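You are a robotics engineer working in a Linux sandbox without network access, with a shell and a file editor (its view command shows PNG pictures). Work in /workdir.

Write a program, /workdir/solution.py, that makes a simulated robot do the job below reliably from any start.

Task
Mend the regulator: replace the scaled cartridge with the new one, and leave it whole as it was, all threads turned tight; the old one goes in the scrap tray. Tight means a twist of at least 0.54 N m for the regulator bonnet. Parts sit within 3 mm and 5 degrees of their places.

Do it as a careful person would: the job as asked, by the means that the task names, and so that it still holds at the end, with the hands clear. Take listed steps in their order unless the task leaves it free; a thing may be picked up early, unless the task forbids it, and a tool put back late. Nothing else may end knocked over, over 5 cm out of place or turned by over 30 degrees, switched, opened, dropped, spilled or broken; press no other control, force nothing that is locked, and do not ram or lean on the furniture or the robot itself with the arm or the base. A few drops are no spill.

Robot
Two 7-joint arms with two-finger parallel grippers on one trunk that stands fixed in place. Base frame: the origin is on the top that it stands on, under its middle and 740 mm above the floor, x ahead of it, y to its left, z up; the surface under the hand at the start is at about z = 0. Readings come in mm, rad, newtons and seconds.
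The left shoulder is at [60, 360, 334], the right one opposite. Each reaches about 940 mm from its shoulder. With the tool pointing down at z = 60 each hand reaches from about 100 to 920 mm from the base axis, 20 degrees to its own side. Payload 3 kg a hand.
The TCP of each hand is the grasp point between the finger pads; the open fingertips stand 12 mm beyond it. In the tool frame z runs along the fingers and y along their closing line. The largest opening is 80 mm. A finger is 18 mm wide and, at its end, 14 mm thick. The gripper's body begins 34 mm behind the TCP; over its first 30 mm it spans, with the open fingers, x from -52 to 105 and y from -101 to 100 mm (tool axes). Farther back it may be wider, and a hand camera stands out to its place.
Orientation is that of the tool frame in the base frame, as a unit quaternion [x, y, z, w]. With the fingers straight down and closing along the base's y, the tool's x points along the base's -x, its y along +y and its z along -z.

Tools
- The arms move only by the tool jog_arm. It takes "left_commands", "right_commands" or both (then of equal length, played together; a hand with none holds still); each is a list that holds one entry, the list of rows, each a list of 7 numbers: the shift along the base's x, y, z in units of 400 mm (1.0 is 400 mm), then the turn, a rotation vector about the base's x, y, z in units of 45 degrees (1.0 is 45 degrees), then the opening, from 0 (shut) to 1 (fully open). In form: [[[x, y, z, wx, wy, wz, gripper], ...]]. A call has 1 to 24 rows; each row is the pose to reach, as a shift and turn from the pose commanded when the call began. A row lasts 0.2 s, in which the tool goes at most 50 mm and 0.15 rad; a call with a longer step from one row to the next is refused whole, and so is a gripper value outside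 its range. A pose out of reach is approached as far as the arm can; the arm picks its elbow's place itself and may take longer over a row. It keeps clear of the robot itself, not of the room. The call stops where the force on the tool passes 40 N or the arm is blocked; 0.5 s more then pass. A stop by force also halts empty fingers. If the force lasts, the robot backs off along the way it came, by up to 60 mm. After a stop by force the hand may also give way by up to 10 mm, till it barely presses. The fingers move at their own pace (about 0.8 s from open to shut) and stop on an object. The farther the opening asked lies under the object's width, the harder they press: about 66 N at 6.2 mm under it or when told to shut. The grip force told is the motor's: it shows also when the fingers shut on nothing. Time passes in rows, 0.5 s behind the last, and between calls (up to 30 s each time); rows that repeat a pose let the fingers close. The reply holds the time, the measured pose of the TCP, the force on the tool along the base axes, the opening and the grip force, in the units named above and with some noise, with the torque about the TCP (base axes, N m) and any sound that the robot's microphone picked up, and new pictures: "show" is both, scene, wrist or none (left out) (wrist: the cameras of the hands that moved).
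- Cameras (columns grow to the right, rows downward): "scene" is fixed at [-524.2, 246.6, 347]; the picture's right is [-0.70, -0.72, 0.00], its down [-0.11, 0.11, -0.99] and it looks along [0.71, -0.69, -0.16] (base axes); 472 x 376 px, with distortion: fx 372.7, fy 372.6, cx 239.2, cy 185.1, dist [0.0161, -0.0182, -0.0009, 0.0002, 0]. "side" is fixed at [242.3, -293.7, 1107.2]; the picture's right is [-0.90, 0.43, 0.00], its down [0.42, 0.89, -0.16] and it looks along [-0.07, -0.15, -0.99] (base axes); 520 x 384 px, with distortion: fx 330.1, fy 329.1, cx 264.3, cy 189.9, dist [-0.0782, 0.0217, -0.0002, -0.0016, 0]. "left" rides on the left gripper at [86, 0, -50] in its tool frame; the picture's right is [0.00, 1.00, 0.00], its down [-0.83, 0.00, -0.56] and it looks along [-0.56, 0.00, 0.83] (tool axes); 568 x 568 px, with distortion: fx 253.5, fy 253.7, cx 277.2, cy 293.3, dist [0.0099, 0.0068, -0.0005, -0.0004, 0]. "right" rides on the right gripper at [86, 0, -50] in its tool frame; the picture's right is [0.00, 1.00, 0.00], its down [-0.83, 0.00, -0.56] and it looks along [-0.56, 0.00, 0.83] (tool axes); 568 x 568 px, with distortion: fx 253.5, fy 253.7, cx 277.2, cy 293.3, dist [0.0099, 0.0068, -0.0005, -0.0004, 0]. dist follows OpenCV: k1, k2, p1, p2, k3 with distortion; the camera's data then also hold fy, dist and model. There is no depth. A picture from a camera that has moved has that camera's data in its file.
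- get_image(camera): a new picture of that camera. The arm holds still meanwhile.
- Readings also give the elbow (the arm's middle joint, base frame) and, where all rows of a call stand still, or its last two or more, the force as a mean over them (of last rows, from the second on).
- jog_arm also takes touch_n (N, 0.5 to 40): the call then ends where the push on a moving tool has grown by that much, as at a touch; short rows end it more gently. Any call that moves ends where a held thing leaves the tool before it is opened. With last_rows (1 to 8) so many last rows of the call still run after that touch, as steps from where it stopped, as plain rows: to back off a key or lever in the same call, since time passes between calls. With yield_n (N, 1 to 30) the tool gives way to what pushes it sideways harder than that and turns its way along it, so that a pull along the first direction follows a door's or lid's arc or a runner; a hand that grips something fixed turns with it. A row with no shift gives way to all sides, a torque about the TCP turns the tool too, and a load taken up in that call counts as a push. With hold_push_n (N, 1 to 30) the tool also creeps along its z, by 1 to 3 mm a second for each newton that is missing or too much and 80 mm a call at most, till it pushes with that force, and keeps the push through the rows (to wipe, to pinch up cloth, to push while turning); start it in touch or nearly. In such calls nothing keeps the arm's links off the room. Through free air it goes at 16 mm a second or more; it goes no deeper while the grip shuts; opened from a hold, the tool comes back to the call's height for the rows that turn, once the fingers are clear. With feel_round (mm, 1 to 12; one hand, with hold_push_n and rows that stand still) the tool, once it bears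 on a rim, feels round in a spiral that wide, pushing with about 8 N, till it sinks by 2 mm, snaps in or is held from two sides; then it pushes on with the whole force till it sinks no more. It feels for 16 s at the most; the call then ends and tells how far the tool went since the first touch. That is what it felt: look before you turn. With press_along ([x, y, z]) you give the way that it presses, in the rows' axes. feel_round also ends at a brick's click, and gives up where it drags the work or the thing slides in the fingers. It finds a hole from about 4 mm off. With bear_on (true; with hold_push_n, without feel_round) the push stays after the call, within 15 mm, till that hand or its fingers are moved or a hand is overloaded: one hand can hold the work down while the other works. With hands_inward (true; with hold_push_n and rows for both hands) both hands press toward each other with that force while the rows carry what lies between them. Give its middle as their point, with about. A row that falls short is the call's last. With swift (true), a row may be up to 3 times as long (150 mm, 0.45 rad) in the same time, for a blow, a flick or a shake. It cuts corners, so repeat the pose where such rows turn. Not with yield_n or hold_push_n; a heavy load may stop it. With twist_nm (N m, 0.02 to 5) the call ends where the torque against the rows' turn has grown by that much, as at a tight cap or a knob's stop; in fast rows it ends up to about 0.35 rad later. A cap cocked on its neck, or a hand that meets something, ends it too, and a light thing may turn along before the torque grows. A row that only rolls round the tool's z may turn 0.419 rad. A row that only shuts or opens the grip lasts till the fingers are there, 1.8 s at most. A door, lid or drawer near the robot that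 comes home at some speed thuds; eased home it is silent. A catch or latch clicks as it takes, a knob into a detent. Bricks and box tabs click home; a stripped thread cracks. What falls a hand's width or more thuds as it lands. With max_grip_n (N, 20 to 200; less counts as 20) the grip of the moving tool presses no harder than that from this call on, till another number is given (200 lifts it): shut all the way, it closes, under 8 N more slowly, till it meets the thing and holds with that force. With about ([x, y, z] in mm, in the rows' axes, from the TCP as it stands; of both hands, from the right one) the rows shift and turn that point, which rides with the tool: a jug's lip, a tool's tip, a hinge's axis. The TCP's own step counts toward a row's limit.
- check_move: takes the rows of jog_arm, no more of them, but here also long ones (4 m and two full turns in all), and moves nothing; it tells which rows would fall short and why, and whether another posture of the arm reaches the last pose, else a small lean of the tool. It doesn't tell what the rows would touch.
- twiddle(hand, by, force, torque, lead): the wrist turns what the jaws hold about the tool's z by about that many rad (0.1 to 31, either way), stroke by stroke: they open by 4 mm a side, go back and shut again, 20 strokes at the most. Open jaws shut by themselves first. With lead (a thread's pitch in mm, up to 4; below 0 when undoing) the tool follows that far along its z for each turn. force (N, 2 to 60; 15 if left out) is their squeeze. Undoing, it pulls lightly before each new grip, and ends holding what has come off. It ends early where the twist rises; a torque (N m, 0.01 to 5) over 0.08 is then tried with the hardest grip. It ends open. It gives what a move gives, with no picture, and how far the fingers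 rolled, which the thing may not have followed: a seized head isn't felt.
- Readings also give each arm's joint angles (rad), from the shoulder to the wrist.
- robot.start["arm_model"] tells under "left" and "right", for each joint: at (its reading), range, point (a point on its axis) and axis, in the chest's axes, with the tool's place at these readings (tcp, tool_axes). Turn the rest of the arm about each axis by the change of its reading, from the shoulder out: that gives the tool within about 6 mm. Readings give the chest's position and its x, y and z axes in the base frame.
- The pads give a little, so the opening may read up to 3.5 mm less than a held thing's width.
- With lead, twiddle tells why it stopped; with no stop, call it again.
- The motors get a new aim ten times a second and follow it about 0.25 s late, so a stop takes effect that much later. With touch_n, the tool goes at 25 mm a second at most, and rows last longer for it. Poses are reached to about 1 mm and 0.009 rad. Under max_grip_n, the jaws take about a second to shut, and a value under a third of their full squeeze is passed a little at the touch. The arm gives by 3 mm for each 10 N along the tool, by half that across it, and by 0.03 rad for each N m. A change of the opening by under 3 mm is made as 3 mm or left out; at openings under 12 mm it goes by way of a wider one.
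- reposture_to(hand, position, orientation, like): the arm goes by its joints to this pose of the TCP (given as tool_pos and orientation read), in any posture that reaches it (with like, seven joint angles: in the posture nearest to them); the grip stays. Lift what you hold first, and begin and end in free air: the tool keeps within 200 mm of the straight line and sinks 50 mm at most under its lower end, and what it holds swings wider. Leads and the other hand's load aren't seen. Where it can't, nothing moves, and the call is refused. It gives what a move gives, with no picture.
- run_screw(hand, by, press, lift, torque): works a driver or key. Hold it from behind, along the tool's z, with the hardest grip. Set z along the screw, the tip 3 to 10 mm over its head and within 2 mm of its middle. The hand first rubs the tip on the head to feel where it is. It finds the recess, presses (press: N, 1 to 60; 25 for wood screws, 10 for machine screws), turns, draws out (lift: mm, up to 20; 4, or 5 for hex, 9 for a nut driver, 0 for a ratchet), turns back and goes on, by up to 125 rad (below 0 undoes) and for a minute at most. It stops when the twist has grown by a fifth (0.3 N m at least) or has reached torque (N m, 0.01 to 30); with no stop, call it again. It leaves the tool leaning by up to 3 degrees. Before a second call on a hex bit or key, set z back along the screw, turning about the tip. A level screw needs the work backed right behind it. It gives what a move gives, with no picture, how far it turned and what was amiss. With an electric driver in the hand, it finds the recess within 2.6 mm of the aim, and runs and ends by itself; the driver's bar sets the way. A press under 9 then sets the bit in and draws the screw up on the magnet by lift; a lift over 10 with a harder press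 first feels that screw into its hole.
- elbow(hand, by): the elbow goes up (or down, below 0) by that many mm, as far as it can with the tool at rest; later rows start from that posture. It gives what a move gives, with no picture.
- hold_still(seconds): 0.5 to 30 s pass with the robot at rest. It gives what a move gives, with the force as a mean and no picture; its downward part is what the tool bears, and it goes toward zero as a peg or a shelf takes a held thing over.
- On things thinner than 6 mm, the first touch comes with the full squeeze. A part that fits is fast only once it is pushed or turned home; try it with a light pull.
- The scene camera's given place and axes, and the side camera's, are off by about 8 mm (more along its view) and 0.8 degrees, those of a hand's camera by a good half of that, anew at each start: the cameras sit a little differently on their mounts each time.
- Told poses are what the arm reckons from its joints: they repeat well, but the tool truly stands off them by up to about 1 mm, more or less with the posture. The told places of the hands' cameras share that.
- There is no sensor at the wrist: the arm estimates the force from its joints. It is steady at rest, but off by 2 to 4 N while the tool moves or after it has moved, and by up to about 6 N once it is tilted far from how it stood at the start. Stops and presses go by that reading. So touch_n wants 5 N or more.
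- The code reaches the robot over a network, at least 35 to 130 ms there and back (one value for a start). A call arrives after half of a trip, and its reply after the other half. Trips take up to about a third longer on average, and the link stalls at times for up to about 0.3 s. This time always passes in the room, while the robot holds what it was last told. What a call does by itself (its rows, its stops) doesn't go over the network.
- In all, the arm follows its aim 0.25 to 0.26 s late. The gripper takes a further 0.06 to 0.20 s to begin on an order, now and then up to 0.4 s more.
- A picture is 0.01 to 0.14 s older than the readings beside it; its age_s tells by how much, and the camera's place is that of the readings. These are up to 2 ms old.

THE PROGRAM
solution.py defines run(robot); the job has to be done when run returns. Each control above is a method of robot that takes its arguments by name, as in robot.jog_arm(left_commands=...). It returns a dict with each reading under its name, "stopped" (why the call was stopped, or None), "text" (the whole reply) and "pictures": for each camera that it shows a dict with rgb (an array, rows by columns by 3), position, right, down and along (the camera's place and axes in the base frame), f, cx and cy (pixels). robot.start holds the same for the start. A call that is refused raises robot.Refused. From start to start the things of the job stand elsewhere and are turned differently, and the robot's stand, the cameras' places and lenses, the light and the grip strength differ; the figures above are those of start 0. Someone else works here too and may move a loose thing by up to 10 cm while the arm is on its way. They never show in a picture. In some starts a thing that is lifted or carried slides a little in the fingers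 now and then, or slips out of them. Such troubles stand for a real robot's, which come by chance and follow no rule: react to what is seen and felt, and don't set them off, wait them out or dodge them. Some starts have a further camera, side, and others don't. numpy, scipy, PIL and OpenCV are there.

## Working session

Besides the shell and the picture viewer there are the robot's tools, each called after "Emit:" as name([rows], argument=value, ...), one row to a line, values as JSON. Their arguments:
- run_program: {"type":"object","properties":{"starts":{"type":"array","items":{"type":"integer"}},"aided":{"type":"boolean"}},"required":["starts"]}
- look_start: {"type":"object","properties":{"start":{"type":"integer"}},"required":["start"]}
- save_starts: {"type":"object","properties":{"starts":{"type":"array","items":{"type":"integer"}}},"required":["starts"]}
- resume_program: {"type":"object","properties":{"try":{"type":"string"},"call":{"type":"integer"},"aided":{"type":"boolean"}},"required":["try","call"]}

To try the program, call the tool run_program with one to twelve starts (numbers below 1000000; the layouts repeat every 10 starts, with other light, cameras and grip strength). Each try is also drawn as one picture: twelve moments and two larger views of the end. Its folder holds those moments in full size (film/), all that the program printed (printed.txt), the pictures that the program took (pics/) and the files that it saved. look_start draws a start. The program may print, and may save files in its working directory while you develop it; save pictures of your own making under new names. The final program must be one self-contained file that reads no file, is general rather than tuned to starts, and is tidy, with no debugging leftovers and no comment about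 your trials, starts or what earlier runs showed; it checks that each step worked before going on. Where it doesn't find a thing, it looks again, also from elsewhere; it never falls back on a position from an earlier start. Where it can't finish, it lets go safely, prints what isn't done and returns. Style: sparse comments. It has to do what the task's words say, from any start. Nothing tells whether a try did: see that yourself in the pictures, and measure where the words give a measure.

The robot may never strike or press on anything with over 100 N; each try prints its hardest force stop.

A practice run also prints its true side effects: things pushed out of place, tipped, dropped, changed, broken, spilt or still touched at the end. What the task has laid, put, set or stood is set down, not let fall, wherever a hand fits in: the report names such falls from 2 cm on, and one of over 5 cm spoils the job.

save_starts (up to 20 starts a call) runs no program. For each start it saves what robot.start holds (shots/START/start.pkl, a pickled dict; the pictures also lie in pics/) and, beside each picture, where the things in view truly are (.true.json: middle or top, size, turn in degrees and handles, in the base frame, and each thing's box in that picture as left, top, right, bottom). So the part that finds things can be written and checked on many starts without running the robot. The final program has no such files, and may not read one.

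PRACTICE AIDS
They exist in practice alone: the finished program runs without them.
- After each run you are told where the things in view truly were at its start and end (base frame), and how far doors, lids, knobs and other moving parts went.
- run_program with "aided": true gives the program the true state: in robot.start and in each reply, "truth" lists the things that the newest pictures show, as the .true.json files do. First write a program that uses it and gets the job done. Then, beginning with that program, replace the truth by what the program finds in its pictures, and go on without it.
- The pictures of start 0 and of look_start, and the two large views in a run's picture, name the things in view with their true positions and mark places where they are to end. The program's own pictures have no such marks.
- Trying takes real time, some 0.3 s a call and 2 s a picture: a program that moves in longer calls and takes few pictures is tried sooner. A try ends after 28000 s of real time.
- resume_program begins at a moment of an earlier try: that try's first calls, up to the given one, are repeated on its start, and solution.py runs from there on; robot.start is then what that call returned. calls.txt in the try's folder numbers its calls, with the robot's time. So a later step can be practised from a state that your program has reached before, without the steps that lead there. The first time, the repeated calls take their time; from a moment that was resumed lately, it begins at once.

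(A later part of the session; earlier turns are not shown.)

Emit:
run_program(starts=[112,113,114,115,116,117,118,119,120,121,122,125], aided=true)

```text
start 112: the program ran to its end; ended at 2809 s after 1165 calls; force stops 0; side effects: none; picture: runs/018_start112/film.png
truly, at the start (base frame, mm): new cartridge middle [148.0, -189.0, 28.0], turned -4.0 degrees; regulator bonnet middle [301.0, -200.0, 106.0], turned -90.0 degrees; scrap tray top [74.0, -704.0, 4.0], turned -114.0 degrees; leaflet middle [494.0, -120.0, 133.0], turned -80.0 degrees; bonnet spanner middle [220.0, -471.0, 22.0], turned 2.0 degrees
truly, at the end (base frame, mm): new cartridge middle [301.0, -200.0, 66.0], turned 125.0 degrees; regulator spring middle [300.0, -201.0, 99.0], turned -126.0 degrees; regulator bonnet middle [217.0, -245.0, 22.0], turned 13.0 degrees; scaled cartridge middle [82.0, -693.0, 22.0], turned 124.0 degrees; scrap tray top [74.0, -704.0, 4.0], turned -114.0 degrees; bonnet spanner middle [220.0, -471.0, 22.0], turned 2.0 degrees; tool rest middle [220.0, -471.0, 10.0], turned 2.0 degrees; leaflet middle [494.0, -120.0, 133.0], turned -80.0 degrees
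1162 MOVED regulator bonnet [234.0, -273.0, 22.0] [ 219. -245.   21.] 102
1162 w_on>fit>fetch>lift>nudge ["left hand out of reach, approached as far as the arm can: row 15 (row 15: the arm would meet the robot's body; short by 5.0 mm and 0.0 ra
1163 w_on>fit>fetch>lift>nudge ["left hand out of reach, approached as far as the arm can: row 2 (row 2: the arm would meet the robot's body; short by 6.0 mm and 0.0 rad)
1163 TROUBLE the bonnet is out of clear reach
PRINT Stopped, as the bonnet is out of clear reach. Not done: screw the bonnet on tight; move the hands clear.
END t2809 calls 1165 cpu 894

start 113: the program ran to its end; ended at 997 s after 411 calls; force stops 0; side effects: none; picture: runs/018_start113/film.png
truly, at the start (base frame, mm): new cartridge middle [165.0, 62.0, 28.0], turned -28.0 degrees; regulator bonnet middle [301.0, 50.0, 106.0], turned -90.0 degrees; scrap tray top [116.0, -109.0, 4.0], turned 89.0 degrees; bonnet spanner middle [451.0, -310.0, 22.0], turned 0.0 degrees; leaflet middle [583.0, 70.0, 133.0], turned -90.0 degrees; tool rest middle [451.0, -310.0, 10.0], turned 0.0 degrees
truly, at the end (base frame, mm): new cartridge middle [301.0, 50.0, 66.0], turned 23.0 degrees; regulator spring middle [301.0, 50.0, 99.0], turned 63.0 degrees; regulator bonnet middle [301.0, 50.0, 106.0], turned -49.0 degrees; scaled cartridge middle [106.0, -120.0, 32.0], turned -104.0 degrees; scrap tray top [116.0, -109.0, 4.0], turned 89.0 degrees
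326 INJECT bonnet [303.3 360.4 140.3]
327 etch>lift>pick>_jr>_maybe ['heard: thud']
328 MOVED regulator bonnet [331.0, 314.0, 31.0] [345. 325.  22.] 103
329 TROUBLE the bonnet slipped out of the fingers
340 FIND bonnet [346. 324.  21.] -0.2 true [345.0, 325.0, 22.0] 103 n 340 rel [ 42. 276.  22.]
END t997 calls 411 cpu 144

start 114: the program ran to its end; ended at 711 s after 296 calls; force stops 0; side effects: prv spring on the floor; picture: runs/018_start114/film.png
truly, at the start (base frame, mm): new cartridge middle [382.0, -282.0, 28.0], turned -160.0 degrees; regulator bonnet middle [301.0, -150.0, 106.0], turned -90.0 degrees; scrap tray top [169.0, -615.0, 4.0], turned -129.0 degrees; leaflet middle [557.0, -92.0, 133.0], turned -82.0 degrees; bonnet spanner middle [320.0, -425.0, 22.0], turned -20.0 degrees; tool rest middle [320.0, -425.0, 10.0], turned -20.0 degrees; scrap tray middle [169.0, -615.0, 13.0], turned -129.0 degrees
truly, at the end (base frame, mm): new cartridge middle [382.0, -282.0, 28.0], turned -160.0 degrees; regulator bonnet middle [195.0, -206.0, 22.0], turned -6.0 degrees; scaled cartridge middle [301.0, -150.0, 66.0], turned -90.0 degrees; scrap tray top [169.0, -615.0, 4.0], turned -129.0 degrees; diaphragm box middle [661.0, 350.0, 30.0], turned -86.0 degrees; bearing box middle [661.0, 630.0, 40.0], turned -96.0 degrees
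187 TROUBLE the spring is not to be seen
187 FIND spring None None true [-578.0, 965.0, -727.0] 90 n 128 rel [-880. 1114. -727.]
296 TROUBLE the spring is not to be seen
296 FIND spring None None true [-578.0, 965.0, -727.0] 90 n 128 rel [-880. 1114. -727.]
PRINT Stopped, as the spring is not to be seen. Not done: take the spring out; put the old cartridge in the scrap tray; fit the new cartridge; fit the spring; screw the b
END t710 calls 296 cpu 204

start 115: the program ran to its end; ended at 790 s after 304 calls; force stops 4, the hardest at 72 N; side effects: none; picture: runs/018_start115/film.png
truly, at the start (base frame, mm): new cartridge middle [358.0, -69.0, 28.0], turned 161.0 degrees; regulator bonnet middle [301.0, 150.0, 106.0], turned -90.0 degrees; scrap tray top [73.0, -172.0, 4.0], turned -96.0 degrees; leaflet middle [506.0, 63.0, 133.0], turned -90.0 degrees; bonnet spanner middle [465.0, -234.0, 22.0], turned -20.0 degrees; tool rest middle [465.0, -234.0, 10.0], turned -20.0 degrees
truly, at the end (base frame, mm): new cartridge middle [359.0, 451.0, 28.0], turned -113.0 degrees; regulator spring middle [120.0, 152.0, 13.0], turned -90.0 degrees; regulator bonnet middle [240.0, -72.0, 41.0], turned -176.0 degrees; scaled cartridge middle [84.0, -147.0, 32.0], turned -46.0 degrees; scrap tray top [73.0, -172.0, 4.0], turned -96.0 degrees; diaphragm box middle [661.0, 650.0, 30.0], turned -86.0 degrees; leaflet middle [506.0, 63.0, 133.0], turned -90.0 degrees
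274 TROUBLE the left hand was stopped on its way (stopped in row 5 (left hand): the force on the tool changed by as much as was asked; the commanded pose now lies on the 
283 TROUBLE the left hand was stopped on its way (stopped in row 5 (left hand): the force on the tool changed by as much as was asked; the commanded pose now lies on the 
292 TROUBLE the left hand was stopped on its way (stopped in row 5 (left hand): the force on the tool changed by as much as was asked; the commanded pose now lies on the 
299 TROUBLE the left hand was stopped on its way (stopped in row 5 (left hand): the force on the tool changed by as much as was asked; the commanded pose now lies on the 
PRINT Stopped, as the left hand was stopped on its way (stopped in row 5 (left hand): the force on the tool changed by as much as was asked; the commanded pose now lies o
END t790 calls 304 cpu 158

start 116: the program ran to its end; ended at 1322 s after 536 calls; force stops 0; side effects: none; picture: runs/018_start116/film.png
truly, at the start (base frame, mm): new cartridge middle [293.0, 193.0, 28.0], turned 113.0 degrees; regulator bonnet middle [201.0, 150.0, 106.0], turned -90.0 degrees; scrap tray top [64.0, -172.0, 4.0], turned -81.0 degrees; leaflet middle [518.0, 69.0, 133.0], turned -91.0 degrees; diaphragm box middle [561.0, 650.0, 30.0], turned -86.0 degrees
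truly, at the end (base frame, mm): new cartridge middle [201.0, 150.0, 66.0], turned -173.0 degrees; regulator bonnet middle [201.0, 150.0, 106.0], turned 178.0 degrees; scaled cartridge middle [68.0, -171.0, 32.0], turned -7.0 degrees; scrap tray top [64.0, -172.0, 4.0], turned -81.0 degrees
408 MOVED bonnet spanner [296.0, -147.0, 22.0] [ 297. -147.   29.] 8
410 MOVED bonnet spanner [295.0, -147.0, 29.0] [ 295. -147.   22.] 2
421 TROUBLE the bonnet cannot be taken all the way
439 TROUBLE the bonnet cannot be taken all the way
460 TROUBLE the bonnet cannot be taken all the way
END t1322 calls 534 cpu 245

start 117: the program ran to its end; ended at 3684 s after 1516 calls; force stops 1, the hardest at 40 N; side effects: none; picture: runs/018_start117/film.png
truly, at the start (base frame, mm): new cartridge middle [246.0, -85.0, 28.0], turned -39.0 degrees; regulator bonnet middle [99.0, -50.0, 106.0], turned 90.0 degrees; scrap tray top [346.0, 278.0, 4.0], turned 72.0 degrees; scrap tray middle [346.0, 278.0, 13.0], turned 72.0 degrees
truly, at the end (base frame, mm): new cartridge middle [99.0, -50.0, 66.0], turned 8.0 degrees; regulator spring middle [180.0, -221.0, 12.0], turned -66.0 degrees; regulator bonnet middle [288.0, 56.0, 41.0], turned 134.0 degrees; scaled cartridge middle [334.0, 281.0, 22.0], turned -115.0 degrees; scrap tray top [346.0, 278.0, 4.0], turned 72.0 degrees; leaflet middle [-206.0, -53.0, 133.0], turned 94.0 degrees
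1441 TROUBLE the way down is not clear
1462 TROUBLE the way down is not clear
1487 TROUBLE the way down is not clear
1507 TROUBLE the way down is not clear
PRINT Stopped, as the way down is not clear. Not done: fit the spring; screw the bonnet on tight; move the hands clear.
END t3684 calls 1515 cpu 996

start 118: the program ran to its end; ended at 3237 s after 1290 calls; force stops 0; side effects: prv worn was dropped, not set down; picture: runs/018_start118/film.png
truly, at the start (base frame, mm): new cartridge middle [270.0, -399.0, 28.0], turned -41.0 degrees; regulator bonnet middle [251.0, -200.0, 106.0], turned -90.0 degrees; scrap tray top [68.0, -679.0, 4.0], turned -69.0 degrees; leaflet middle [460.0, -60.0, 133.0], turned -69.0 degrees; bonnet spanner middle [302.0, -494.0, 22.0], turned 8.0 degrees; tool rest middle [302.0, -494.0, 10.0], turned 8.0 degrees
truly, at the end (base frame, mm): new cartridge middle [251.0, -200.0, 66.0], turned 154.0 degrees; regulator spring middle [250.0, -199.0, 99.0], turned 25.0 degrees; regulator bonnet middle [438.0, 92.0, 25.0], turned -106.0 degrees; scaled cartridge middle [447.0, -374.0, 18.0], turned -156.0 degrees; scrap tray top [68.0, -679.0, 4.0], turned -69.0 degrees; diaphragm box middle [611.0, 300.0, 30.0], turned -86.0 degrees; leaflet middle [474.0, -64.0, 133.0], turned -72.0 degrees
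1257 FIND bonnet [678. 169.  21.] -0.2 true [438.0, 92.0, 25.0] 103 n 1257 rel [187. 292.  25.]
1257 TROUBLE the bonnet is out of clear reach
1290 FIND bonnet [678. 168.  21.] -0.2 true [438.0, 92.0, 25.0] 103 n 1290 rel [187. 292.  25.]
1290 TROUBLE the bonnet is out of clear reach
PRINT Stopped, as the bonnet is out of clear reach. Not done: screw the bonnet on tight; move the hands clear.
END t3236 calls 1290 cpu 1343

start 119: the program ran to its end; ended at 976 s after 411 calls; force stops 0; side effects: none; picture: runs/018_start119/film.png
truly, at the start (base frame, mm): new cartridge middle [266.0, -399.0, 28.0], turned -122.0 degrees; regulator bonnet middle [251.0, -200.0, 106.0], turned -90.0 degrees; scrap tray top [-7.0, -605.0, 4.0], turned -108.0 degrees; leaflet middle [502.0, -213.0, 133.0], turned -97.0 degrees; bonnet spanner middle [224.0, -613.0, 22.0], turned 22.0 degrees; tool rest middle [224.0, -613.0, 10.0], turned 22.0 degrees
truly, at the end (base frame, mm): new cartridge middle [251.0, -200.0, 66.0], turned -87.0 degrees; regulator bonnet middle [251.0, -200.0, 106.0], turned -86.0 degrees; scaled cartridge middle [-6.0, -601.0, 32.0], turned 159.0 degrees; scrap tray top [-7.0, -605.0, 4.0], turned -108.0 degrees; bonnet spanner middle [224.0, -613.0, 22.0], turned 21.0 degrees; tool rest middle [224.0, -613.0, 10.0], turned 22.0 degrees
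297 INJECT bonnet [271.5  56.8 141. ]
298 etch>lift>pick>_jr>_maybe ['heard: thud']
300 TROUBLE the bonnet slipped out of the fingers
311 FIND bonnet [307.  21.  21.] -0.2 true [307.0, 21.0, 22.0] 103 n 311 rel [ 56. 220.  22.]
332 TROUBLE the bonnet cannot be taken all the way
END t976 calls 410 cpu 117

start 120: the program ran to its end; ended at 2559 s after 1072 calls; force stops 0; side effects: prv worn was dropped, not set down; picture: runs/018_start120/film.png
truly, at the start (base frame, mm): new cartridge middle [287.0, -401.0, 28.0], turned -56.0 degrees; regulator bonnet middle [251.0, -200.0, 106.0], turned -90.0 degrees; scrap tray top [32.0, -604.0, 4.0], turned -87.0 degrees; leaflet middle [517.0, -283.0, 133.0], turned -71.0 degrees; bonnet spanner middle [238.0, -567.0, 22.0], turned -3.0 degrees; tool rest middle [238.0, -567.0, 10.0], turned -3.0 degrees
truly, at the end (base frame, mm): new cartridge middle [251.0, -200.0, 66.0], turned -72.0 degrees; regulator bonnet middle [251.0, -200.0, 106.0], turned -38.0 degrees; scaled cartridge middle [285.0, -32.0, 18.0], turned -44.0 degrees; scrap tray top [32.0, -604.0, 4.0], turned -87.0 degrees; bonnet spanner middle [238.0, -567.0, 22.0], turned -3.0 degrees
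955 FIND bonnet [516. 172.  21.] -0.2 true [514.0, 172.0, 22.0] 103 n 955 rel [261. 372.  22.]
968 fetch>lift>pick>_jr>go stopped in row 4 (left hand): the held thing left the tool; the commanded pose is now the measured one
968 TROUBLE the bonnet slipped out of the fingers
979 FIND bonnet [518. 155.  21.] -0.2 true [519.0, 156.0, 22.0] 103 n 979 rel [266. 356.  22.]
998 TROUBLE the bonnet cannot be taken all the way
END t2559 calls 1072 cpu 721

start 121: the program ran to its end; ended at 4029 s after 1688 calls; force stops 0; side effects: none; picture: runs/018_start121/film.png
truly, at the start (base frame, mm): new cartridge middle [194.0, -94.0, 28.0], turned -177.0 degrees; regulator bonnet middle [301.0, -150.0, 106.0], turned -90.0 degrees; scrap tray top [115.0, -646.0, 4.0], turned -89.0 degrees; bonnet spanner middle [289.0, -384.0, 22.0], turned 15.0 degrees; tool rest middle [289.0, -384.0, 10.0], turned 15.0 degrees; leaflet middle [561.0, -161.0, 133.0], turned -75.0 degrees
truly, at the end (base frame, mm): new cartridge middle [301.0, -150.0, 66.0], turned 157.0 degrees; regulator bonnet middle [301.0, -150.0, 106.0], turned 76.0 degrees; scaled cartridge middle [386.0, -568.0, 18.0], turned 95.0 degrees; scrap tray top [115.0, -646.0, 4.0], turned -89.0 degrees; inlet strainer middle [166.0, 750.0, 12.0], turned -90.0 degrees
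1590 FIND bonnet [370. 127.  21.] -0.2 true [369.0, 127.0, 22.0] 103 n 1590 rel [ 68. 277.  22.]
1602 INJECT bonnet [365.4 120.8 215.3]
1603 k>visit>travel>_hs>_maybe ['heard: thud']
1605 TROUBLE the bonnet slipped out of the fingers
1615 FIND bonnet [369. 140.  21.] -0.2 true [368.0, 141.0, 22.0] 103 n 1615 rel [ 67. 291.  22.]
END t4029 calls 1688 cpu 1355

start 122: the program ran to its end; ended at 5317 s after 2122 calls; force stops 0; side effects: prv worn was dropped, not set down; picture: runs/018_start122/film.png
truly, at the start (base frame, mm): new cartridge middle [148.0, -189.0, 28.0], turned -4.0 degrees; regulator bonnet middle [301.0, -200.0, 106.0], turned -90.0 degrees; scrap tray top [74.0, -704.0, 4.0], turned -114.0 degrees; leaflet middle [495.0, -120.0, 133.0], turned -80.0 degrees; bonnet spanner middle [221.0, -471.0, 22.0], turned 2.0 degrees; tool rest middle [220.0, -471.0, 10.0], turned 2.0 degrees
truly, at the end (base frame, mm): new cartridge middle [301.0, -200.0, 66.0], turned 28.0 degrees; regulator spring middle [302.0, -200.0, 99.0], turned 159.0 degrees; regulator bonnet middle [376.0, -206.0, 21.0], turned -25.0 degrees; scaled cartridge middle [393.0, -157.0, 18.0], turned -166.0 degrees; scrap tray top [74.0, -704.0, 4.0], turned -114.0 degrees; leaflet middle [504.0, -118.0, 133.0], turned -80.0 degrees; bonnet spanner middle [221.0, -471.0, 22.0], turned 2.0 degrees; tool rest middle [220.0, -471.0, 10.0], turned 2.0 degrees; inlet strainer middle [166.0, 700.0, 12.0], turned -90.0 degrees; stubby screwdriver middle [34.0, 734.0, 54.0], turned 80.0 degrees; volute casing middle [218.0, 837.0, 25.0], turned -70.0 degrees
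2104 FIND bonnet [ 376. -205.   21.] -0.2 true [376.0, -206.0, 21.0] 104 n 2104 rel [75. -7. 21.]
2104 TROUBLE the bonnet is out of clear reach
2122 FIND bonnet [ 376. -205.   21.] -0.2 true [376.0, -206.0, 21.0] 104 n 2122 rel [75. -7. 21.]
2122 TROUBLE the bonnet is out of clear reach
PRINT Stopped, as the bonnet is out of clear reach. Not done: screw the bonnet on tight; move the hands clear.
END t5317 calls 2122 cpu 2240

start 125: the program ran to its end; ended at 1111 s after 475 calls; force stops 0; side effects: none; picture: runs/018_start125/film.png
truly, at the start (base frame, mm): new cartridge middle [358.0, -70.0, 28.0], turned 161.0 degrees; regulator bonnet middle [301.0, 150.0, 106.0], turned -90.0 degrees; scrap tray top [73.0, -172.0, 4.0], turned -96.0 degrees; leaflet middle [506.0, 62.0, 133.0], turned -90.0 degrees; bonnet spanner middle [465.0, -234.0, 22.0], turned -20.0 degrees; tool rest middle [465.0, -234.0, 10.0], turned -20.0 degrees
truly, at the end (base frame, mm): new cartridge middle [301.0, 150.0, 66.0], turned 166.0 degrees; regulator spring middle [301.0, 150.0, 99.0], turned -109.0 degrees; regulator bonnet middle [86.0, -76.0, 22.0], turned 57.0 degrees; scaled cartridge middle [70.0, -147.0, 32.0], turned 121.0 degrees; scrap tray top [73.0, -172.0, 4.0], turned -96.0 degrees; scrap tray middle [73.0, -172.0, 13.0], turned -96.0 degrees
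459 travel>_hs>go ['left hand out of reach, approached as far as the arm can: row 1 (row 1: the arm would meet the other arm; short by 3.0 mm and 0.035 rad)']
460 travel>_hs>go ['left hand out of reach, approached as far as the arm can: row 1 (row 1: the arm would meet the other arm; short by 3.0 mm and 0.035 rad)']
461 travel>_hs>go ['left hand out of reach, approached as far as the arm can: row 1 (row 1: the arm would meet the other arm; short by 3.0 mm and 0.035 rad)']
461 TROUBLE the left hand did not reach its aim
PRINT Stopped, as the left hand did not reach its aim. Not done: screw the bonnet on tight; move the hands clear.
END t1111 calls 461 cpu 242
```

```bash
cd /workdir; ls; ls runs | tail -30; wc -l src/*.py; cat dev/build.sh; cat /tmp/ed1.py
```

```text
__pycache__
dev
pics
runs
shots
solution.py
src
start0
view
016_start66
016_start67
016_start68
016_start69
016_start70
016_start71
017_start100
017_start101
017_start102
017_start103
017_start104
017_start105
017_start106
017_start107
017_start108
017_start109
017_start110
017_start111
018_start112
018_start113
018_start114
018_start115
018_start116
018_start117
018_start118
018_start119
018_start120
018_start121
018_start122
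018_start125
   94 src/a_head.py
  299 src/b_plan.py
  157 src/c_hand.py
  137 src/d_1view.py
  153 src/d_2things.py
  180 src/d_3bench.py
  636 src/e_job.py
 1656 total
#!/bin/bash
cd /workdir
case $1 in
 truth) cat src/a_head.py src/b_plan.py src/c_hand.py dev/truth_eyes.py src/e_job.py dev/hooks.py > solution.py;;
 dev) cat src/a_head.py src/b_plan.py src/c_hand.py src/d_*.py src/e_job.py dev/hooks.py $2 > solution.py;;
 final) cat src/a_head.py src/b_plan.py src/c_hand.py src/d_*.py src/e_job.py > solution.py;;
esac
python3 -m py_compile solution.py
import re
def sub(f, a, b, n=1):
    s=open(f).read(); assert s.count(a)>=1, (f,a); assert n!=1 or s.count(a)==1, (f,a,s.count(a)); open(f,'w').write(s.replace(a,b))
A,B,C,D1,D2,D3,J=['/workdir/src/'+x for x in 'a_head.py b_plan.py c_hand.py d_1view.py d_2things.py d_3bench.py e_job.py'.split()]
def between(f,a,b,new):
    s=open(f).read(); i=s.index(a); j=s.index(b,i) if b else len(s); open(f,'w').write(s[:i]+new+s[j:])
```

```bash
cd /workdir; cat src/a_head.py src/b_plan.py src/c_hand.py
```

```text
"""Replaces the cartridge of a pressure regulator. Lengths are in mm, angles in rad."""
from collections import namedtuple
from functools import lru_cache
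from itertools import islice, product

import cv2
import numpy as np
from scipy.ndimage import binary_opening
from scipy.optimize import least_squares
from scipy.spatial import cKDTree
from scipy.spatial.transform import Rotation

UP = np.array([0.0, 0.0, 1.0])
TURN = 2 * np.pi
UPRIGHT = np.pi / 2
HOVER = 215.0
LEAD = 2.0
THREAD_START = 71.0
TIGHT = 0.88
LIGHT, FIRM = 6.0, 32.0
FINGERTIP = 12.0
PLAY = 24.0
RAISED = 4.5
STRAY = 130.0
SIGHT_STEP = np.pi / 18
ANY_YAW = np.arange(24) * TURN / 24
RANDOM = np.random.default_rng(0)
SEARCH = [np.array([np.cos(a), np.sin(a), 0]) * r for r, n in ((0, 1), (1.6, 6), (3.2, 12)) for a in np.arange(n) * TURN / n]


class Trouble(Exception):
    """A step did not work; it uses up so many of the step's tries."""

    def __init__(self, what, tries=1):
        super().__init__(what)
        self.tries = tries


def spin(yaw):
    return Rotation.from_rotvec(np.multiply.outer(yaw, UP)).as_matrix()


def down(yaw, lean=0.0):
    """Fingers down; a positive lean lifts the camera's side of the hand."""
    return spin(yaw) @ Rotation.from_rotvec([0, lean + np.pi, 0]).as_matrix()


def wrap(angle):
    return (angle + np.pi) % TURN - np.pi


def at(xy, z):
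    return np.array([xy[0], xy[1], z], float)


def norm(v):
    return np.sqrt(np.einsum('...i,...i', v, v))


def unit(v):
    return v / np.maximum(norm(v), 1e-9)[..., None]


def placed(points, pose):
    """Points of a thing's own frame in the base frame; pose is x, y, yaw."""
    return np.asarray(points, float) @ spin(pose[2]).T + at(pose, 0)


# A part is round, with profile as (height, radius) pairs. The fingers take it at the height hold, where it has this width, or
# else at one of its waists; seat is its foot's height in the regulator. A stance is the rise of its axis and the height of the
# held point over the top that it rests on.
Part = namedtuple('Part', 'name radius height hold width waists seat profile colour stances')
BONNET = Part('bonnet', 28, 82, 56, 33.8, (48, 7, 72), 65,
              ((0, 27.5), (13, 27.5), (36, 17), (60, 17), (60, 9.5), (75, 9.5), (75, 3), (82, 3)), 'brass', ((UPRIGHT, 56), (-0.21, 18)))
SPRING = Part('spring', 12, 42, 33, 24.3, (21, 6, 36), 78, ((0, 12), (42, 12)), 'wiry', ((UPRIGHT, 33), (0, 12.5)))
NEW = Part('new cartridge', 20, 56, 53.5, 14.5, (22, 7, 52), 38,
           ((0, 13.4), (36, 13.4), (36, 19.7), (39.5, 19.7), (39.5, 7.2), (56, 7.2)), 'motley', ((UPRIGHT, 53.5), (0.17, 22.5)))
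# Verdigris makes the old cartridge's stem look like the mat.
OLD = NEW._replace(name='old cartridge', profile=NEW.profile[:4], colour='brown')

# Where a part's held point is, and which way its axis runs from foot to top.
Place = namedtuple('Place', 'xy yaw rise z')


def stance_of(part, place):
    return place.rise, dict(part.stances)[place.rise]


def axis_of(yaw, rise):
    return spin(yaw) @ [np.cos(rise), 0, np.sin(rise)]


def middle_of(part, place):
    return at(place.xy, place.z) + (part.height / 2 - part.hold) * axis_of(place.yaw, place.rise)

# Kinematics, obstacles and planning

class Arm:
    """An arm's kinematics, with balls that cover its links and its hand."""

    def __init__(self, start, name):
        model = start['arm_model'][name]
        chest, axes = np.array(start['chest position']), np.array(start['chest axes'])
        self.zero = np.array(model['at'])
        self.low, self.high = np.array(model['range']).T
        self.point = np.array(model['point']) @ axes + chest
        self.axis = unit(np.array(model['axis']) @ axes)
        self.tcp = np.array(model['tcp']) @ axes + chest
        self.tool = Rotation.from_matrix((np.array(model['tool_axes']) @ axes).T).as_matrix()
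        self.cross = np.cross(np.eye(3), self.axis[:, None])
        self.shoulder, elbow, wrist = self.point[[1, 3, 5]]
        upper = unit(self.point[2] - self.shoulder)
        fore = self.axis[4] * np.sign(self.axis[4] @ (wrist - elbow))
        side = self.axis[5] * (-1 if name == 'left' else 1)
        rods = [(1, self.shoulder - 60 * self.axis[1], self.shoulder + 60 * self.axis[1], 65, 3),
                (1, self.shoulder - 165 * UP, self.shoulder - 100 * UP, 68, 2),
                (2, self.shoulder + 90 * upper, self.shoulder + 225 * upper, 62, 3),
                (3, elbow - 55 * self.axis[3], elbow + 55 * self.axis[3], 60, 3),
                (4, wrist - 310 * fore, wrist - 215 * fore, 60, 3),
                (5, wrist - 160 * fore + 65 * side, wrist - 60 * fore + 85 * side, 42, 3),
                (5, wrist + 80 * side, wrist, 52, 3)]
        hand = [(6, (0, 0, -242), (0, 0, -142), 50, 3), (7, (0, 0, -110), (0, 0, -110), 48, 1),
                (7, (0, -68, -80), (0, 68, -80), 33, 5),
                (7, (-11, -82, -54), (-11, 82, -54), 20, 7), (7, (11, -82, -54), (11, 82, -54), 20, 7),
                (7, (48, 0, -72), (86, 0, -56), 22, 3), (7, (-33, 0, -56), (-33, 0, -56), 21, 1),
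                (7, (0, -13, -22), (0, 13, -22), 15, 2), (7, (0, -7, 0), (0, 7, 0), 12, 2),
                (7, (0, 0, 0), (0, 0, 32), 27, 2)]
        rods += [(link, self.tcp + self.tool @ a, self.tcp + self.tool @ b, r, n) for link, a, b, r, n in hand]
        self.link = np.concatenate([[link] * n for link, _, _, _, n in rods])
        self.ball = np.concatenate([np.linspace(a, b, n) for _, a, b, _, n in rods])
        self.radius = np.concatenate([[float(r)] * n for _, _, _, r, n in rods])
        from_end = np.arange(len(self.link))[::-1]
        self.load, self.finger = from_end < 2, (from_end >= 2) & (from_end < 6)
        self.spread = np.outer(self.finger * np.sign((self.ball - self.tcp) @ self.tool[:, 1]), self.tool[:, 1] / 2)
        self.pairs = np.nonzero((self.link[:, None] <= 2) & (self.link >= 5) | (self.link[:, None] == 3) & (self.link >= 6))

    def frames(self, q):
        turn = np.atleast_2d(q) - self.zero
        sin, cos = np.sin(turn)[..., None, None], np.cos(turn)[..., None, None]
        step = np.eye(3) + sin * self.cross + (1 - cos) * (self.cross @ self.cross)
        rot, shift = np.tile(np.eye(3), (len(turn), 8, 1, 1)), np.zeros((len(turn), 8, 3))
        for j in range(7):
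            rot[:, j + 1] = rot[:, j] @ step[:, j]
            shift[:, j + 1] = shift[:, j] + (rot[:, j] - rot[:, j + 1]) @ self.point[j]
        return rot, shift

    def pose(self, q):
        tcp, tool, _ = self.motion(q)
        return tcp[0], tool[0]

    def balls(self, q, opening=80):
        rot, shift = self.frames(q)
        return np.einsum('nkij,kj->nki', rot[:, self.link], self.ball + opening * self.spread) + shift[:, self.link]

    def motion(self, q):
        """The tool's pose, and its motion by each joint with 300 mm counted as one rad."""
        rot, shift = self.frames(q)
        tcp = rot[:, 7] @ self.tcp + shift[:, 7]
        axis = np.einsum('nkij,kj->nki', rot[:, :7], self.axis)
        point = np.einsum('nkij,kj->nki', rot[:, :7], self.point) + shift[:, :7]
        return tcp, rot[:, 7] @ self.tool, np.concatenate([np.cross(axis, tcp[:, None] - point) / 300, axis], 2)

    def agility(self, q):
        return np.linalg.svd(self.motion(q)[2], compute_uv=False)[:, -1]

    def solve(self, q, position, orientation, rounds):
        """Least joint motion from the postures q to a pose; also gives what was left to go."""
        q = np.array(np.atleast_2d(q), float)
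        for _ in range(rounds):
            tcp, tool, moves = self.motion(q)
            turn = Rotation.from_matrix(orientation @ tool.transpose(0, 2, 1)).as_rotvec()
            error = np.concatenate([(position - tcp) / 300, turn], 1)
            step = (moves @ np.linalg.solve(moves.transpose(0, 2, 1) @ moves + 1e-4 * np.eye(6), error[..., None]))[..., 0]
            q = np.clip(q + step / np.maximum(1, 2 * abs(step).max(1))[:, None], self.low, self.high)
        return q, 300 * norm(error)


def box(pose, low, high):
    middle, half = np.add(low, high) / 2, np.subtract(high, low) / 2
    rot = spin(pose[2])

    def distance(p):
        out = abs((p - at(pose, 0)) @ rot - middle) - half
        return norm(np.maximum(out, 0)) + np.minimum(out.max(-1), 0)
    return distance


def prism(side, above):
    """The distance from an upright shape, given those from its side and its top."""
    return np.hypot(np.maximum(side, 0), np.maximum(above, 0)) + np.minimum(np.maximum(side, above), 0)


def pillar(xy, radius, top):
    return lambda p: prism(norm(p[..., :2] - xy[:2]) - radius, p[..., 2] - top)


def rod(a, b, radius):
    a, along = np.array(a, float), np.subtract(b, a)

    def distance(p):
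        share = np.clip((p - a) @ along / (along @ along), 0, 1)
        return norm(p - a - share[..., None] * along) - radius
    return distance


def union(*shapes):
    return lambda p: np.min([shape(p) for shape in shapes], 0)


def leaflet_shape(pose):
    body, face = box(pose, (-100, -214, 0), (100, 214, 268)), spin(pose[2]) @ [-0.892, 0, 0.451]
    return lambda p: np.maximum(body(p), (p - at(pose, 0)) @ face - 90)


def tray_shape(pose):
    outside, inside = box(pose, (-51, -66, 0), (51, 66, 26)), box(pose, (-46, -61, RAISED), (46, 61, 500))
    return lambda p: np.maximum(outside(p), -inside(p))


def regulator_shape(pose):
    return union(box(pose, (-45, -130, 0), (45, 130, RAISED)), box(pose, (-7, -118, 0), (7, 118, 48)), pillar(pose, 27, 78),
                 *(rod(*placed([(0, -half, 46), (0, half, 46)], pose), radius) for half, radius in ((123, 14), (63, 22))))


def part_shape(part, place):
    heights = np.linspace(part.profile[0][0], part.profile[-1][0], 7)
    radii = np.interp(heights, *zip(*part.profile))
    centres = at(place.xy, place.z) + np.outer(heights - part.hold, axis_of(place.yaw, place.rise))
    return lambda p: (norm(p[..., None, :] - centres) - radii).min(-1)


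def walls_shape(pose):
    """The walls behind and beside the bench, with their pipes; pose is the regulator's."""
    return union(box(pose, (450, -3000, 0), (3000, 3000, 3000)), box(pose, (390, -3000, 580), (3000, 3000, 900)),
                 box(pose, (-3000, -3000, 0), (3000, -770, 3000)))


def stand_shape(arms):
    origin = np.zeros(3)
    feet = [box(at(arm.shoulder, 0), low, high) for arm in arms
            for low, high in (((-155, -95, 0), (22, 95, 25)), ((-150, -70, 0), (0, 70, 140)))]
    feet += [pillar(arm.shoulder, radius, top) for arm in arms for radius, top in ((72, 20), (67, 50), (60, 140))]
    return union(pillar(origin, 56, 85), box(origin, (-112, -37, 60), (57, 37, 114)), rod((0, 0, 100), (-180, 0, 1000), 24),
                 box(origin, (-300, -130, 900), (-40, 130, 1200)), *feet)


def line(a, b):
    return np.linspace(a, b, int(abs(b - a).max() / 0.04) + 2)


def grow(tree, aim, clear):
    branch = tree[np.argmin(norm(np.array([branch[-1] for branch in tree]) - aim))]
    steps = line(branch[-1], aim)
    reach = np.cumprod(clear(steps)).sum()
    if reach < min(4, len(steps)):
        return None
    tree.append(branch + [steps[reach - 1 if reach == len(steps) else reach - 2]])
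    return tree[-1]


def shorten(way, clear):
    dense = np.vstack([np.linspace(a, b, 4, endpoint=False) for a, b in zip(way, way[1:])] + [way[-1]])
    short, i = [dense[0]], 0
    while i < len(dense) - 1:
        i = next((j for j in range(len(dense) - 1, i + 1, -1) if clear(line(dense[i], dense[j])).all()), i + 1)
        short.append(dense[i])
    return short


Station = namedtuple('Station', 'q xy yaw lean sweep room')


class Planner:
    """Finds postures and joint paths for one arm that keep clear of the room and the other arm; slack cuts the margins."""

    def __init__(self, arm, shapes, other, opening, loaded, slack):
        self.arm, self.shapes, self.opening, self.loaded, self.slack = arm, shapes, opening, loaded, slack
        self.used = ~arm.load | loaded
        self.others = other[0].balls(other[1])[0][~other[0].load], other[0].radius[~other[0].load]

    def gaps(self, balls, touch):
        """Clearance of the arm's balls from the room. At work the hand may come close to the bench and to the things named in
        touch, and the fingers feel their way past the others."""
        arm = self.arm
        gaps = {name: shape(balls) - arm.radius for name, shape in self.shapes.items()}
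        gaps['bench'] = balls[..., 2] - arm.radius - (75 if touch is None else np.array([75] * 6 + [25, 0])[arm.link])
        if touch is None:
            return np.min(list(gaps.values()), 0)
        for name in gaps.keys() & {'bench', *touch}:
            gaps[name] = np.where(arm.finger | arm.load, np.inf, gaps[name] * np.where(arm.link == 7, 4, 1))
        return np.min(list(gaps.values()), 0) + 10 * arm.finger

    def hand_room(self, position, orientation, touch):
        """Clearance of the hand alone on its way down to a pose."""
        arm = self.arm
        balls = position + (arm.ball + self.opening * arm.spread - arm.tcp) @ arm.tool @ orientation.T
        return self.gaps(balls + np.arange(0, 90, 10)[:, None, None] * UP, touch)[:, self.used & (arm.link == 7)].min() + self.slack

    def room(self, q, touch=None):
        """Clearance of the postures q from the room, the other arm, the arm itself and its joints' limits."""
        arm = self.arm
        balls = arm.balls(q, self.opening)
        centres, radii = self.others
        squares = (balls ** 2).sum(-1)[..., None] + (centres ** 2).sum(-1) - 2 * balls @ centres.T
        gaps = np.minimum(self.gaps(balls, touch), (np.sqrt(abs(squares)) - radii).min(-1) - arm.radius - 10)
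        gap = (gaps - np.where(arm.link < 6, 12, 0))[:, self.used & (arm.link > 1)].min(1)
        a, b = arm.pairs
        own = (norm(balls[:, a] - balls[:, b]) - arm.radius[a] - arm.radius[b])[:, self.used[b]].min(1)
        limits = np.minimum(q - arm.low, arm.high - q).reshape(-1, 7).min(1)
        return np.minimum(np.minimum(gap, own) + self.slack, 250 * limits)

    def follow(self, q, poses, touch):
        """Clearance and ease of straight moves through the poses, and the postures at their end."""
        room, ease = self.room(q, touch), np.inf
        for position, orientation in poses:
            ahead, miss = self.arm.solve(q, position, orientation, 4)
            room = np.minimum(room, self.room(ahead, touch))
            jump = abs(ahead - q)[:, :6].max(1)
            ease = np.minimum(ease, np.min([200 - 200 * miss, 130 - 200 * jump, 250 * self.arm.agility(ahead) - 18], 0))
            q = ahead
        return room, ease, q

    def seeds(self, position, count):
        arm = self.arm
        q = RANDOM.normal([0, 0, 0, 2.2, 0, 1.2, -0.8], [0.9, 0.7, 0.9, 0.5, 0.9, 0.5, 1.5], (count, 7))
        aim = position - arm.shoulder
        q[:, 0] += np.arctan2(aim[1], aim[0]) * np.sign(arm.axis[0, 2])
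        return np.clip(q, arm.low + 0.1, arm.high - 0.1)

    def best(self, near, position, yaw, lean, judge):
        """Evolves postures for a position, and the yaw if none is given; gives the best one with its yaw and its room by judge."""
        arm, loose = self.arm, yaw is None
        q = np.vstack([self.seeds(position, 260), near + RANDOM.normal(0, 0.2, (60, 7))])
        yaws = RANDOM.uniform(-np.pi, np.pi, len(q)) if loose else np.full(len(q), yaw)
        pool = []
        for spread, rounds in ((0.3, 25), (0.2, 9), (0.12, 7), (0.06, 6), (0, 6)):
            q, miss = arm.solve(q, position, down(yaws, lean), rounds)
            q, yaws = q[miss < 0.5], yaws[miss < 0.5]
            if len(q):
                room = judge(q, yaws)
                merit = np.minimum(room, 35) + 0.05 * np.minimum(room, 90) - 2.5 * norm((q - near) * [1, 1, 1, 1, 1, 1, 0.4])
                pool = sorted(pool + list(zip(merit, q, yaws, room)), key=lambda entry: -entry[0])[:24]
            if not pool:
                return near, 0.0, -np.inf
            parents = [pool[i % len(pool)] for i in range(96)]
            q = np.array([entry[1] for entry in parents]) + RANDOM.normal(0, spread, (96, 7))
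            yaws = np.array([entry[2] for entry in parents]) + RANDOM.normal(0, spread * loose, 96)
        return pool[0][1:]

    def station(self, near, position, touch, yaw=None, lean=0.0, sweep=0.0):
        """A posture from which the hand can go straight down to a position, and turn there by half of sweep either way."""
        def judge(q, yaws):
            *rooms, bottom = self.follow(q, [(between, down(yaws, lean)) for between in np.linspace(top, position, 5)[1:]], touch)
            for way in (-0.5, 0.5) if sweep else ():
                turns = way * np.linspace(0, sweep, int(sweep / 0.7) + 2)[1:]
                rooms += self.follow(bottom, [(position, down(yaws + turn)) for turn in turns], touch)[:2]
            return np.min([self.room(q), *rooms], 0)
        top = at(position, max(position[2], HOVER))
        q, yaw, room = self.best(near, top, yaw, lean, judge)
        return Station(q, position[:2], yaw, lean, sweep, room)

    def path(self, start, goal):
        """Joint waypoints from start to goal. A load goes the straight way where it can, else the shortest of a few."""
        ends = np.array([start, goal])
        rooms = self.room(ends)
        for margin, tries in ((22, 0),) * self.loaded + ((32, 150), (20, 300), (8, 1000)):
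            def clear(q):
                near_an_end = (rooms - 40 / margin + margin * abs(q[:, None] - ends).max(2)).min(1)
                return self.room(q) >= np.minimum(margin, near_an_end)
            if clear(line(start, goal)).all():
                return [goal]
            way = self.detour(start, goal, clear, tries)
            if way:
                ways = filter(None, [way] + [self.detour(start, goal, clear, tries // 2) for _ in range(5 * self.loaded)])
                return min(ways, key=self.length)[1:]
        raise Trouble('no clear path for the arm')

    def length(self, way):
        places = self.arm.motion(np.vstack([line(a, b) for a, b in zip(way, way[1:])]))[0]
        return norm(np.diff(places, axis=0) * [1, 1, 2]).sum()

    def detour(self, start, goal, clear, tries):
        """Grows a tree from each end until the two meet."""
        trees = [[[start]], [[goal]]]
        for n in range(tries):
            grown, other = trees[n % 2], trees[1 - n % 2]
            aim = start + RANDOM.uniform() * (goal - start) + RANDOM.normal(0, 0.3 + n / 600, 7)
            branch = grow(grown, np.clip(aim, self.arm.low, self.arm.high), clear)
            meeting = branch and grow(other, branch[-1], clear)
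            if meeting and np.allclose(meeting[-1], branch[-1]):
                way = branch + meeting[-2::-1]
                return shorten(way[::-1] if n % 2 else way, clear)
        return None

# Moving a hand

class Refusal(Trouble):
    """The robot did not take a call."""


class Cramped(Trouble):
    """The arm fell short of a pose."""


class Hand:
    """One arm with its gripper and camera; readings is shared by both and always holds the latest reply."""

    def __init__(self, robot, name, readings):
        self.robot, self.name, self.readings = robot, name, readings
        self.arm = Arm(robot.start, name)
        self.opening, self.aim, self.aim_rot = min(self.gap, 80), self.pos, self.rot
        self.part = self.grasp = self.lost = None
        camera = robot.start['pictures'][name]
        self.camera_place = (camera['position'] - self.pos) @ self.rot
        self.camera_axes = np.array([camera[key] for key in ('right', 'down', 'along')]) @ self.rot
        self.mount = np.zeros(6)
        self.rest = self.perch = None

    def read(self, key):
        return np.array(self.readings[f'{self.name}_{key}'], float)

    pos = property(lambda self: self.read('tool_pos'))
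    rot = property(lambda self: Rotation.from_quat(self.read('orientation')).as_matrix())
    yaw = property(lambda self: np.arctan2(-self.rot[0, 1], self.rot[1, 1]))
    q = property(lambda self: self.read('joint angles'))
    gap = property(lambda self: float(self.read('finger_gap')))
    force = property(lambda self: self.read('force'))
    resting = property(lambda self: abs(self.q - self.rest).max() < 0.35)
    twist = property(lambda self: self.read('ft_torque')[2])

    def call(self, control, **arguments):
        try:
            reply = getattr(self.robot, control)(**arguments)
        except self.robot.Refused as refusal:
            raise Refusal(f'a move was refused ({refusal})')
        self.readings.update(reply)
        if reply['stopped']:
            self.aim, self.aim_rot = self.pos, self.rot
        if self.part and self.gap < 7:
            self.lost, self.part = self.part, None
            raise Trouble(f'the {self.lost.name} slipped out of the fingers')
        return reply['stopped']

    def jog(self, shifts, turns, **options):
        """Rows of shifts and turns from the aim, which is the pose last commanded; gives the reason of a stop."""
        rows = [[*map(float, shift / 400), *map(float, turn / (np.pi / 4)), self.opening / 80] for shift, turn in zip(shifts, turns)]
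        self.aim = self.aim + shifts[-1]
        self.aim_rot = Rotation.from_rotvec(turns[-1]).as_matrix() @ self.aim_rot
        return self.call('jog_arm', **{f'{self.name}_commands': [rows]}, **options)

    def tie_aim(self):
        """Without a load the hand stands within a hair of its aim."""
        self.aim = np.clip(self.aim, self.pos - 0.7, self.pos + 0.7)
        turn = Rotation.from_matrix(self.aim_rot @ self.rot.T).as_rotvec()
        self.aim_rot = Rotation.from_rotvec(np.clip(turn, -0.007, 0.007)).as_matrix() @ self.rot

    def shift(self, by, turn=(0, 0, 0), step=35.0, turn_step=0.13, touch=None, **options):
        by, turn, slack = np.array(by, float), np.array(turn, float), self.force
        count = int(max(norm(by) / step, norm(turn) / turn_step)) + 1
        for first in range(0, count, 22):
            if touch:
                options['touch_n'] = float(np.clip(touch - (slack - self.force) @ unit(by), 5, touch))
            shares = np.arange(1, min(22, count - first) + 1) / count
            shares = np.append(shares, shares[-1])
            stopped = self.jog(np.outer(shares, by), np.outer(shares, turn), **options)
            if stopped:
                return stopped
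        return None

    def toward(self, position, orientation, **options):
        return self.shift(position - self.aim, Rotation.from_matrix(orientation @ self.aim_rot.T).as_rotvec(), **options)

    def go(self, position, orientation, within=2.0, **options):
        """A straight move through free air."""
        for _ in range(3):
            stopped = self.toward(position, orientation, **options)
            if stopped:
                raise Trouble(f'the {self.name} hand was stopped on its way ({stopped})')
            self.tie_aim()
            if norm(position - self.aim) < within:
                return
        if norm(position - self.aim) > 3:
            raise Cramped(f'the {self.name} hand did not reach its aim')

    def feel(self, position, orientation, force=LIGHT, step=4.0, expected=np.inf):
        """Goes down until it touches at the expected height, or twice at another; False if the way was free."""
        for _ in range(6):
            if not self.toward(position, orientation, step=step, touch=force):
                return False
            if abs(self.pos[2] - expected) < 1.8:
                break
            expected, step = self.pos[2], min(step, 1.3)
            self.aim[:2] = position[:2]
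            self.shift(2.5 * UP)
        return True

    def set_opening(self, opening):
        self.opening = float(min(opening, 80))
        if opening:
            self.part = None
        self.jog(np.zeros((3, 3)), np.zeros((3, 3)))

    def open(self, opening):
        for _ in range(3):
            self.set_opening(opening)
            if self.gap > self.opening - 4:
                return

    def release(self):
        self.open(self.gap + PLAY)

    def grip(self, part, width):
        opening = self.opening
        self.set_opening(0)
        if abs(self.gap - width) > 3 if width else self.gap < 9:
            self.lost = part
            self.open(opening)
            raise Trouble(f'the fingers did not find the {part.name}')
        self.part = part

    def travel(self, planner, goal):
        """Goes by the joints along a planned path, and plans again where the arm has strayed from it."""
        for _ in range(10):
            last = self.q
            for corner in planner.path(last, goal):
                count = int(max(abs(corner - last)[:6].max() / 0.6, abs(corner - last)[6] / 1.2)) + 1
                if not all(self.step(planner, q) for q in np.linspace(last, corner, count + 1)[1:]):
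                    break
                last = corner
            if norm(self.pos - self.arm.pose(goal)[0]) < 5 and abs(self.q - goal).max() < 0.7:
                return
        raise Trouble(f'the {self.name} arm did not keep to its path')

    def step(self, planner, q):
        position, orientation = self.arm.pose(q)
        try:
            stopped = self.call('reposture_to', hand=self.name, position=position.tolist(), like=q.tolist(),
                                orientation=Rotation.from_matrix(orientation).as_quat().tolist())
        except Refusal:
            # Close to the robot itself only plain moves are taken.
            poses = [self.arm.pose(between) for between in np.linspace(self.q, q, 4)[1:]]
            if planner.follow(self.q, poses, None)[0][0] < -5:
                raise
            for pose in poses:
                self.go(*pose)
        else:
            if stopped:
                raise Trouble(f'the {self.name} arm was stopped on its way ({stopped})')
            self.aim, self.aim_rot = position, orientation
        return abs(self.q - q).max() < 0.35
```

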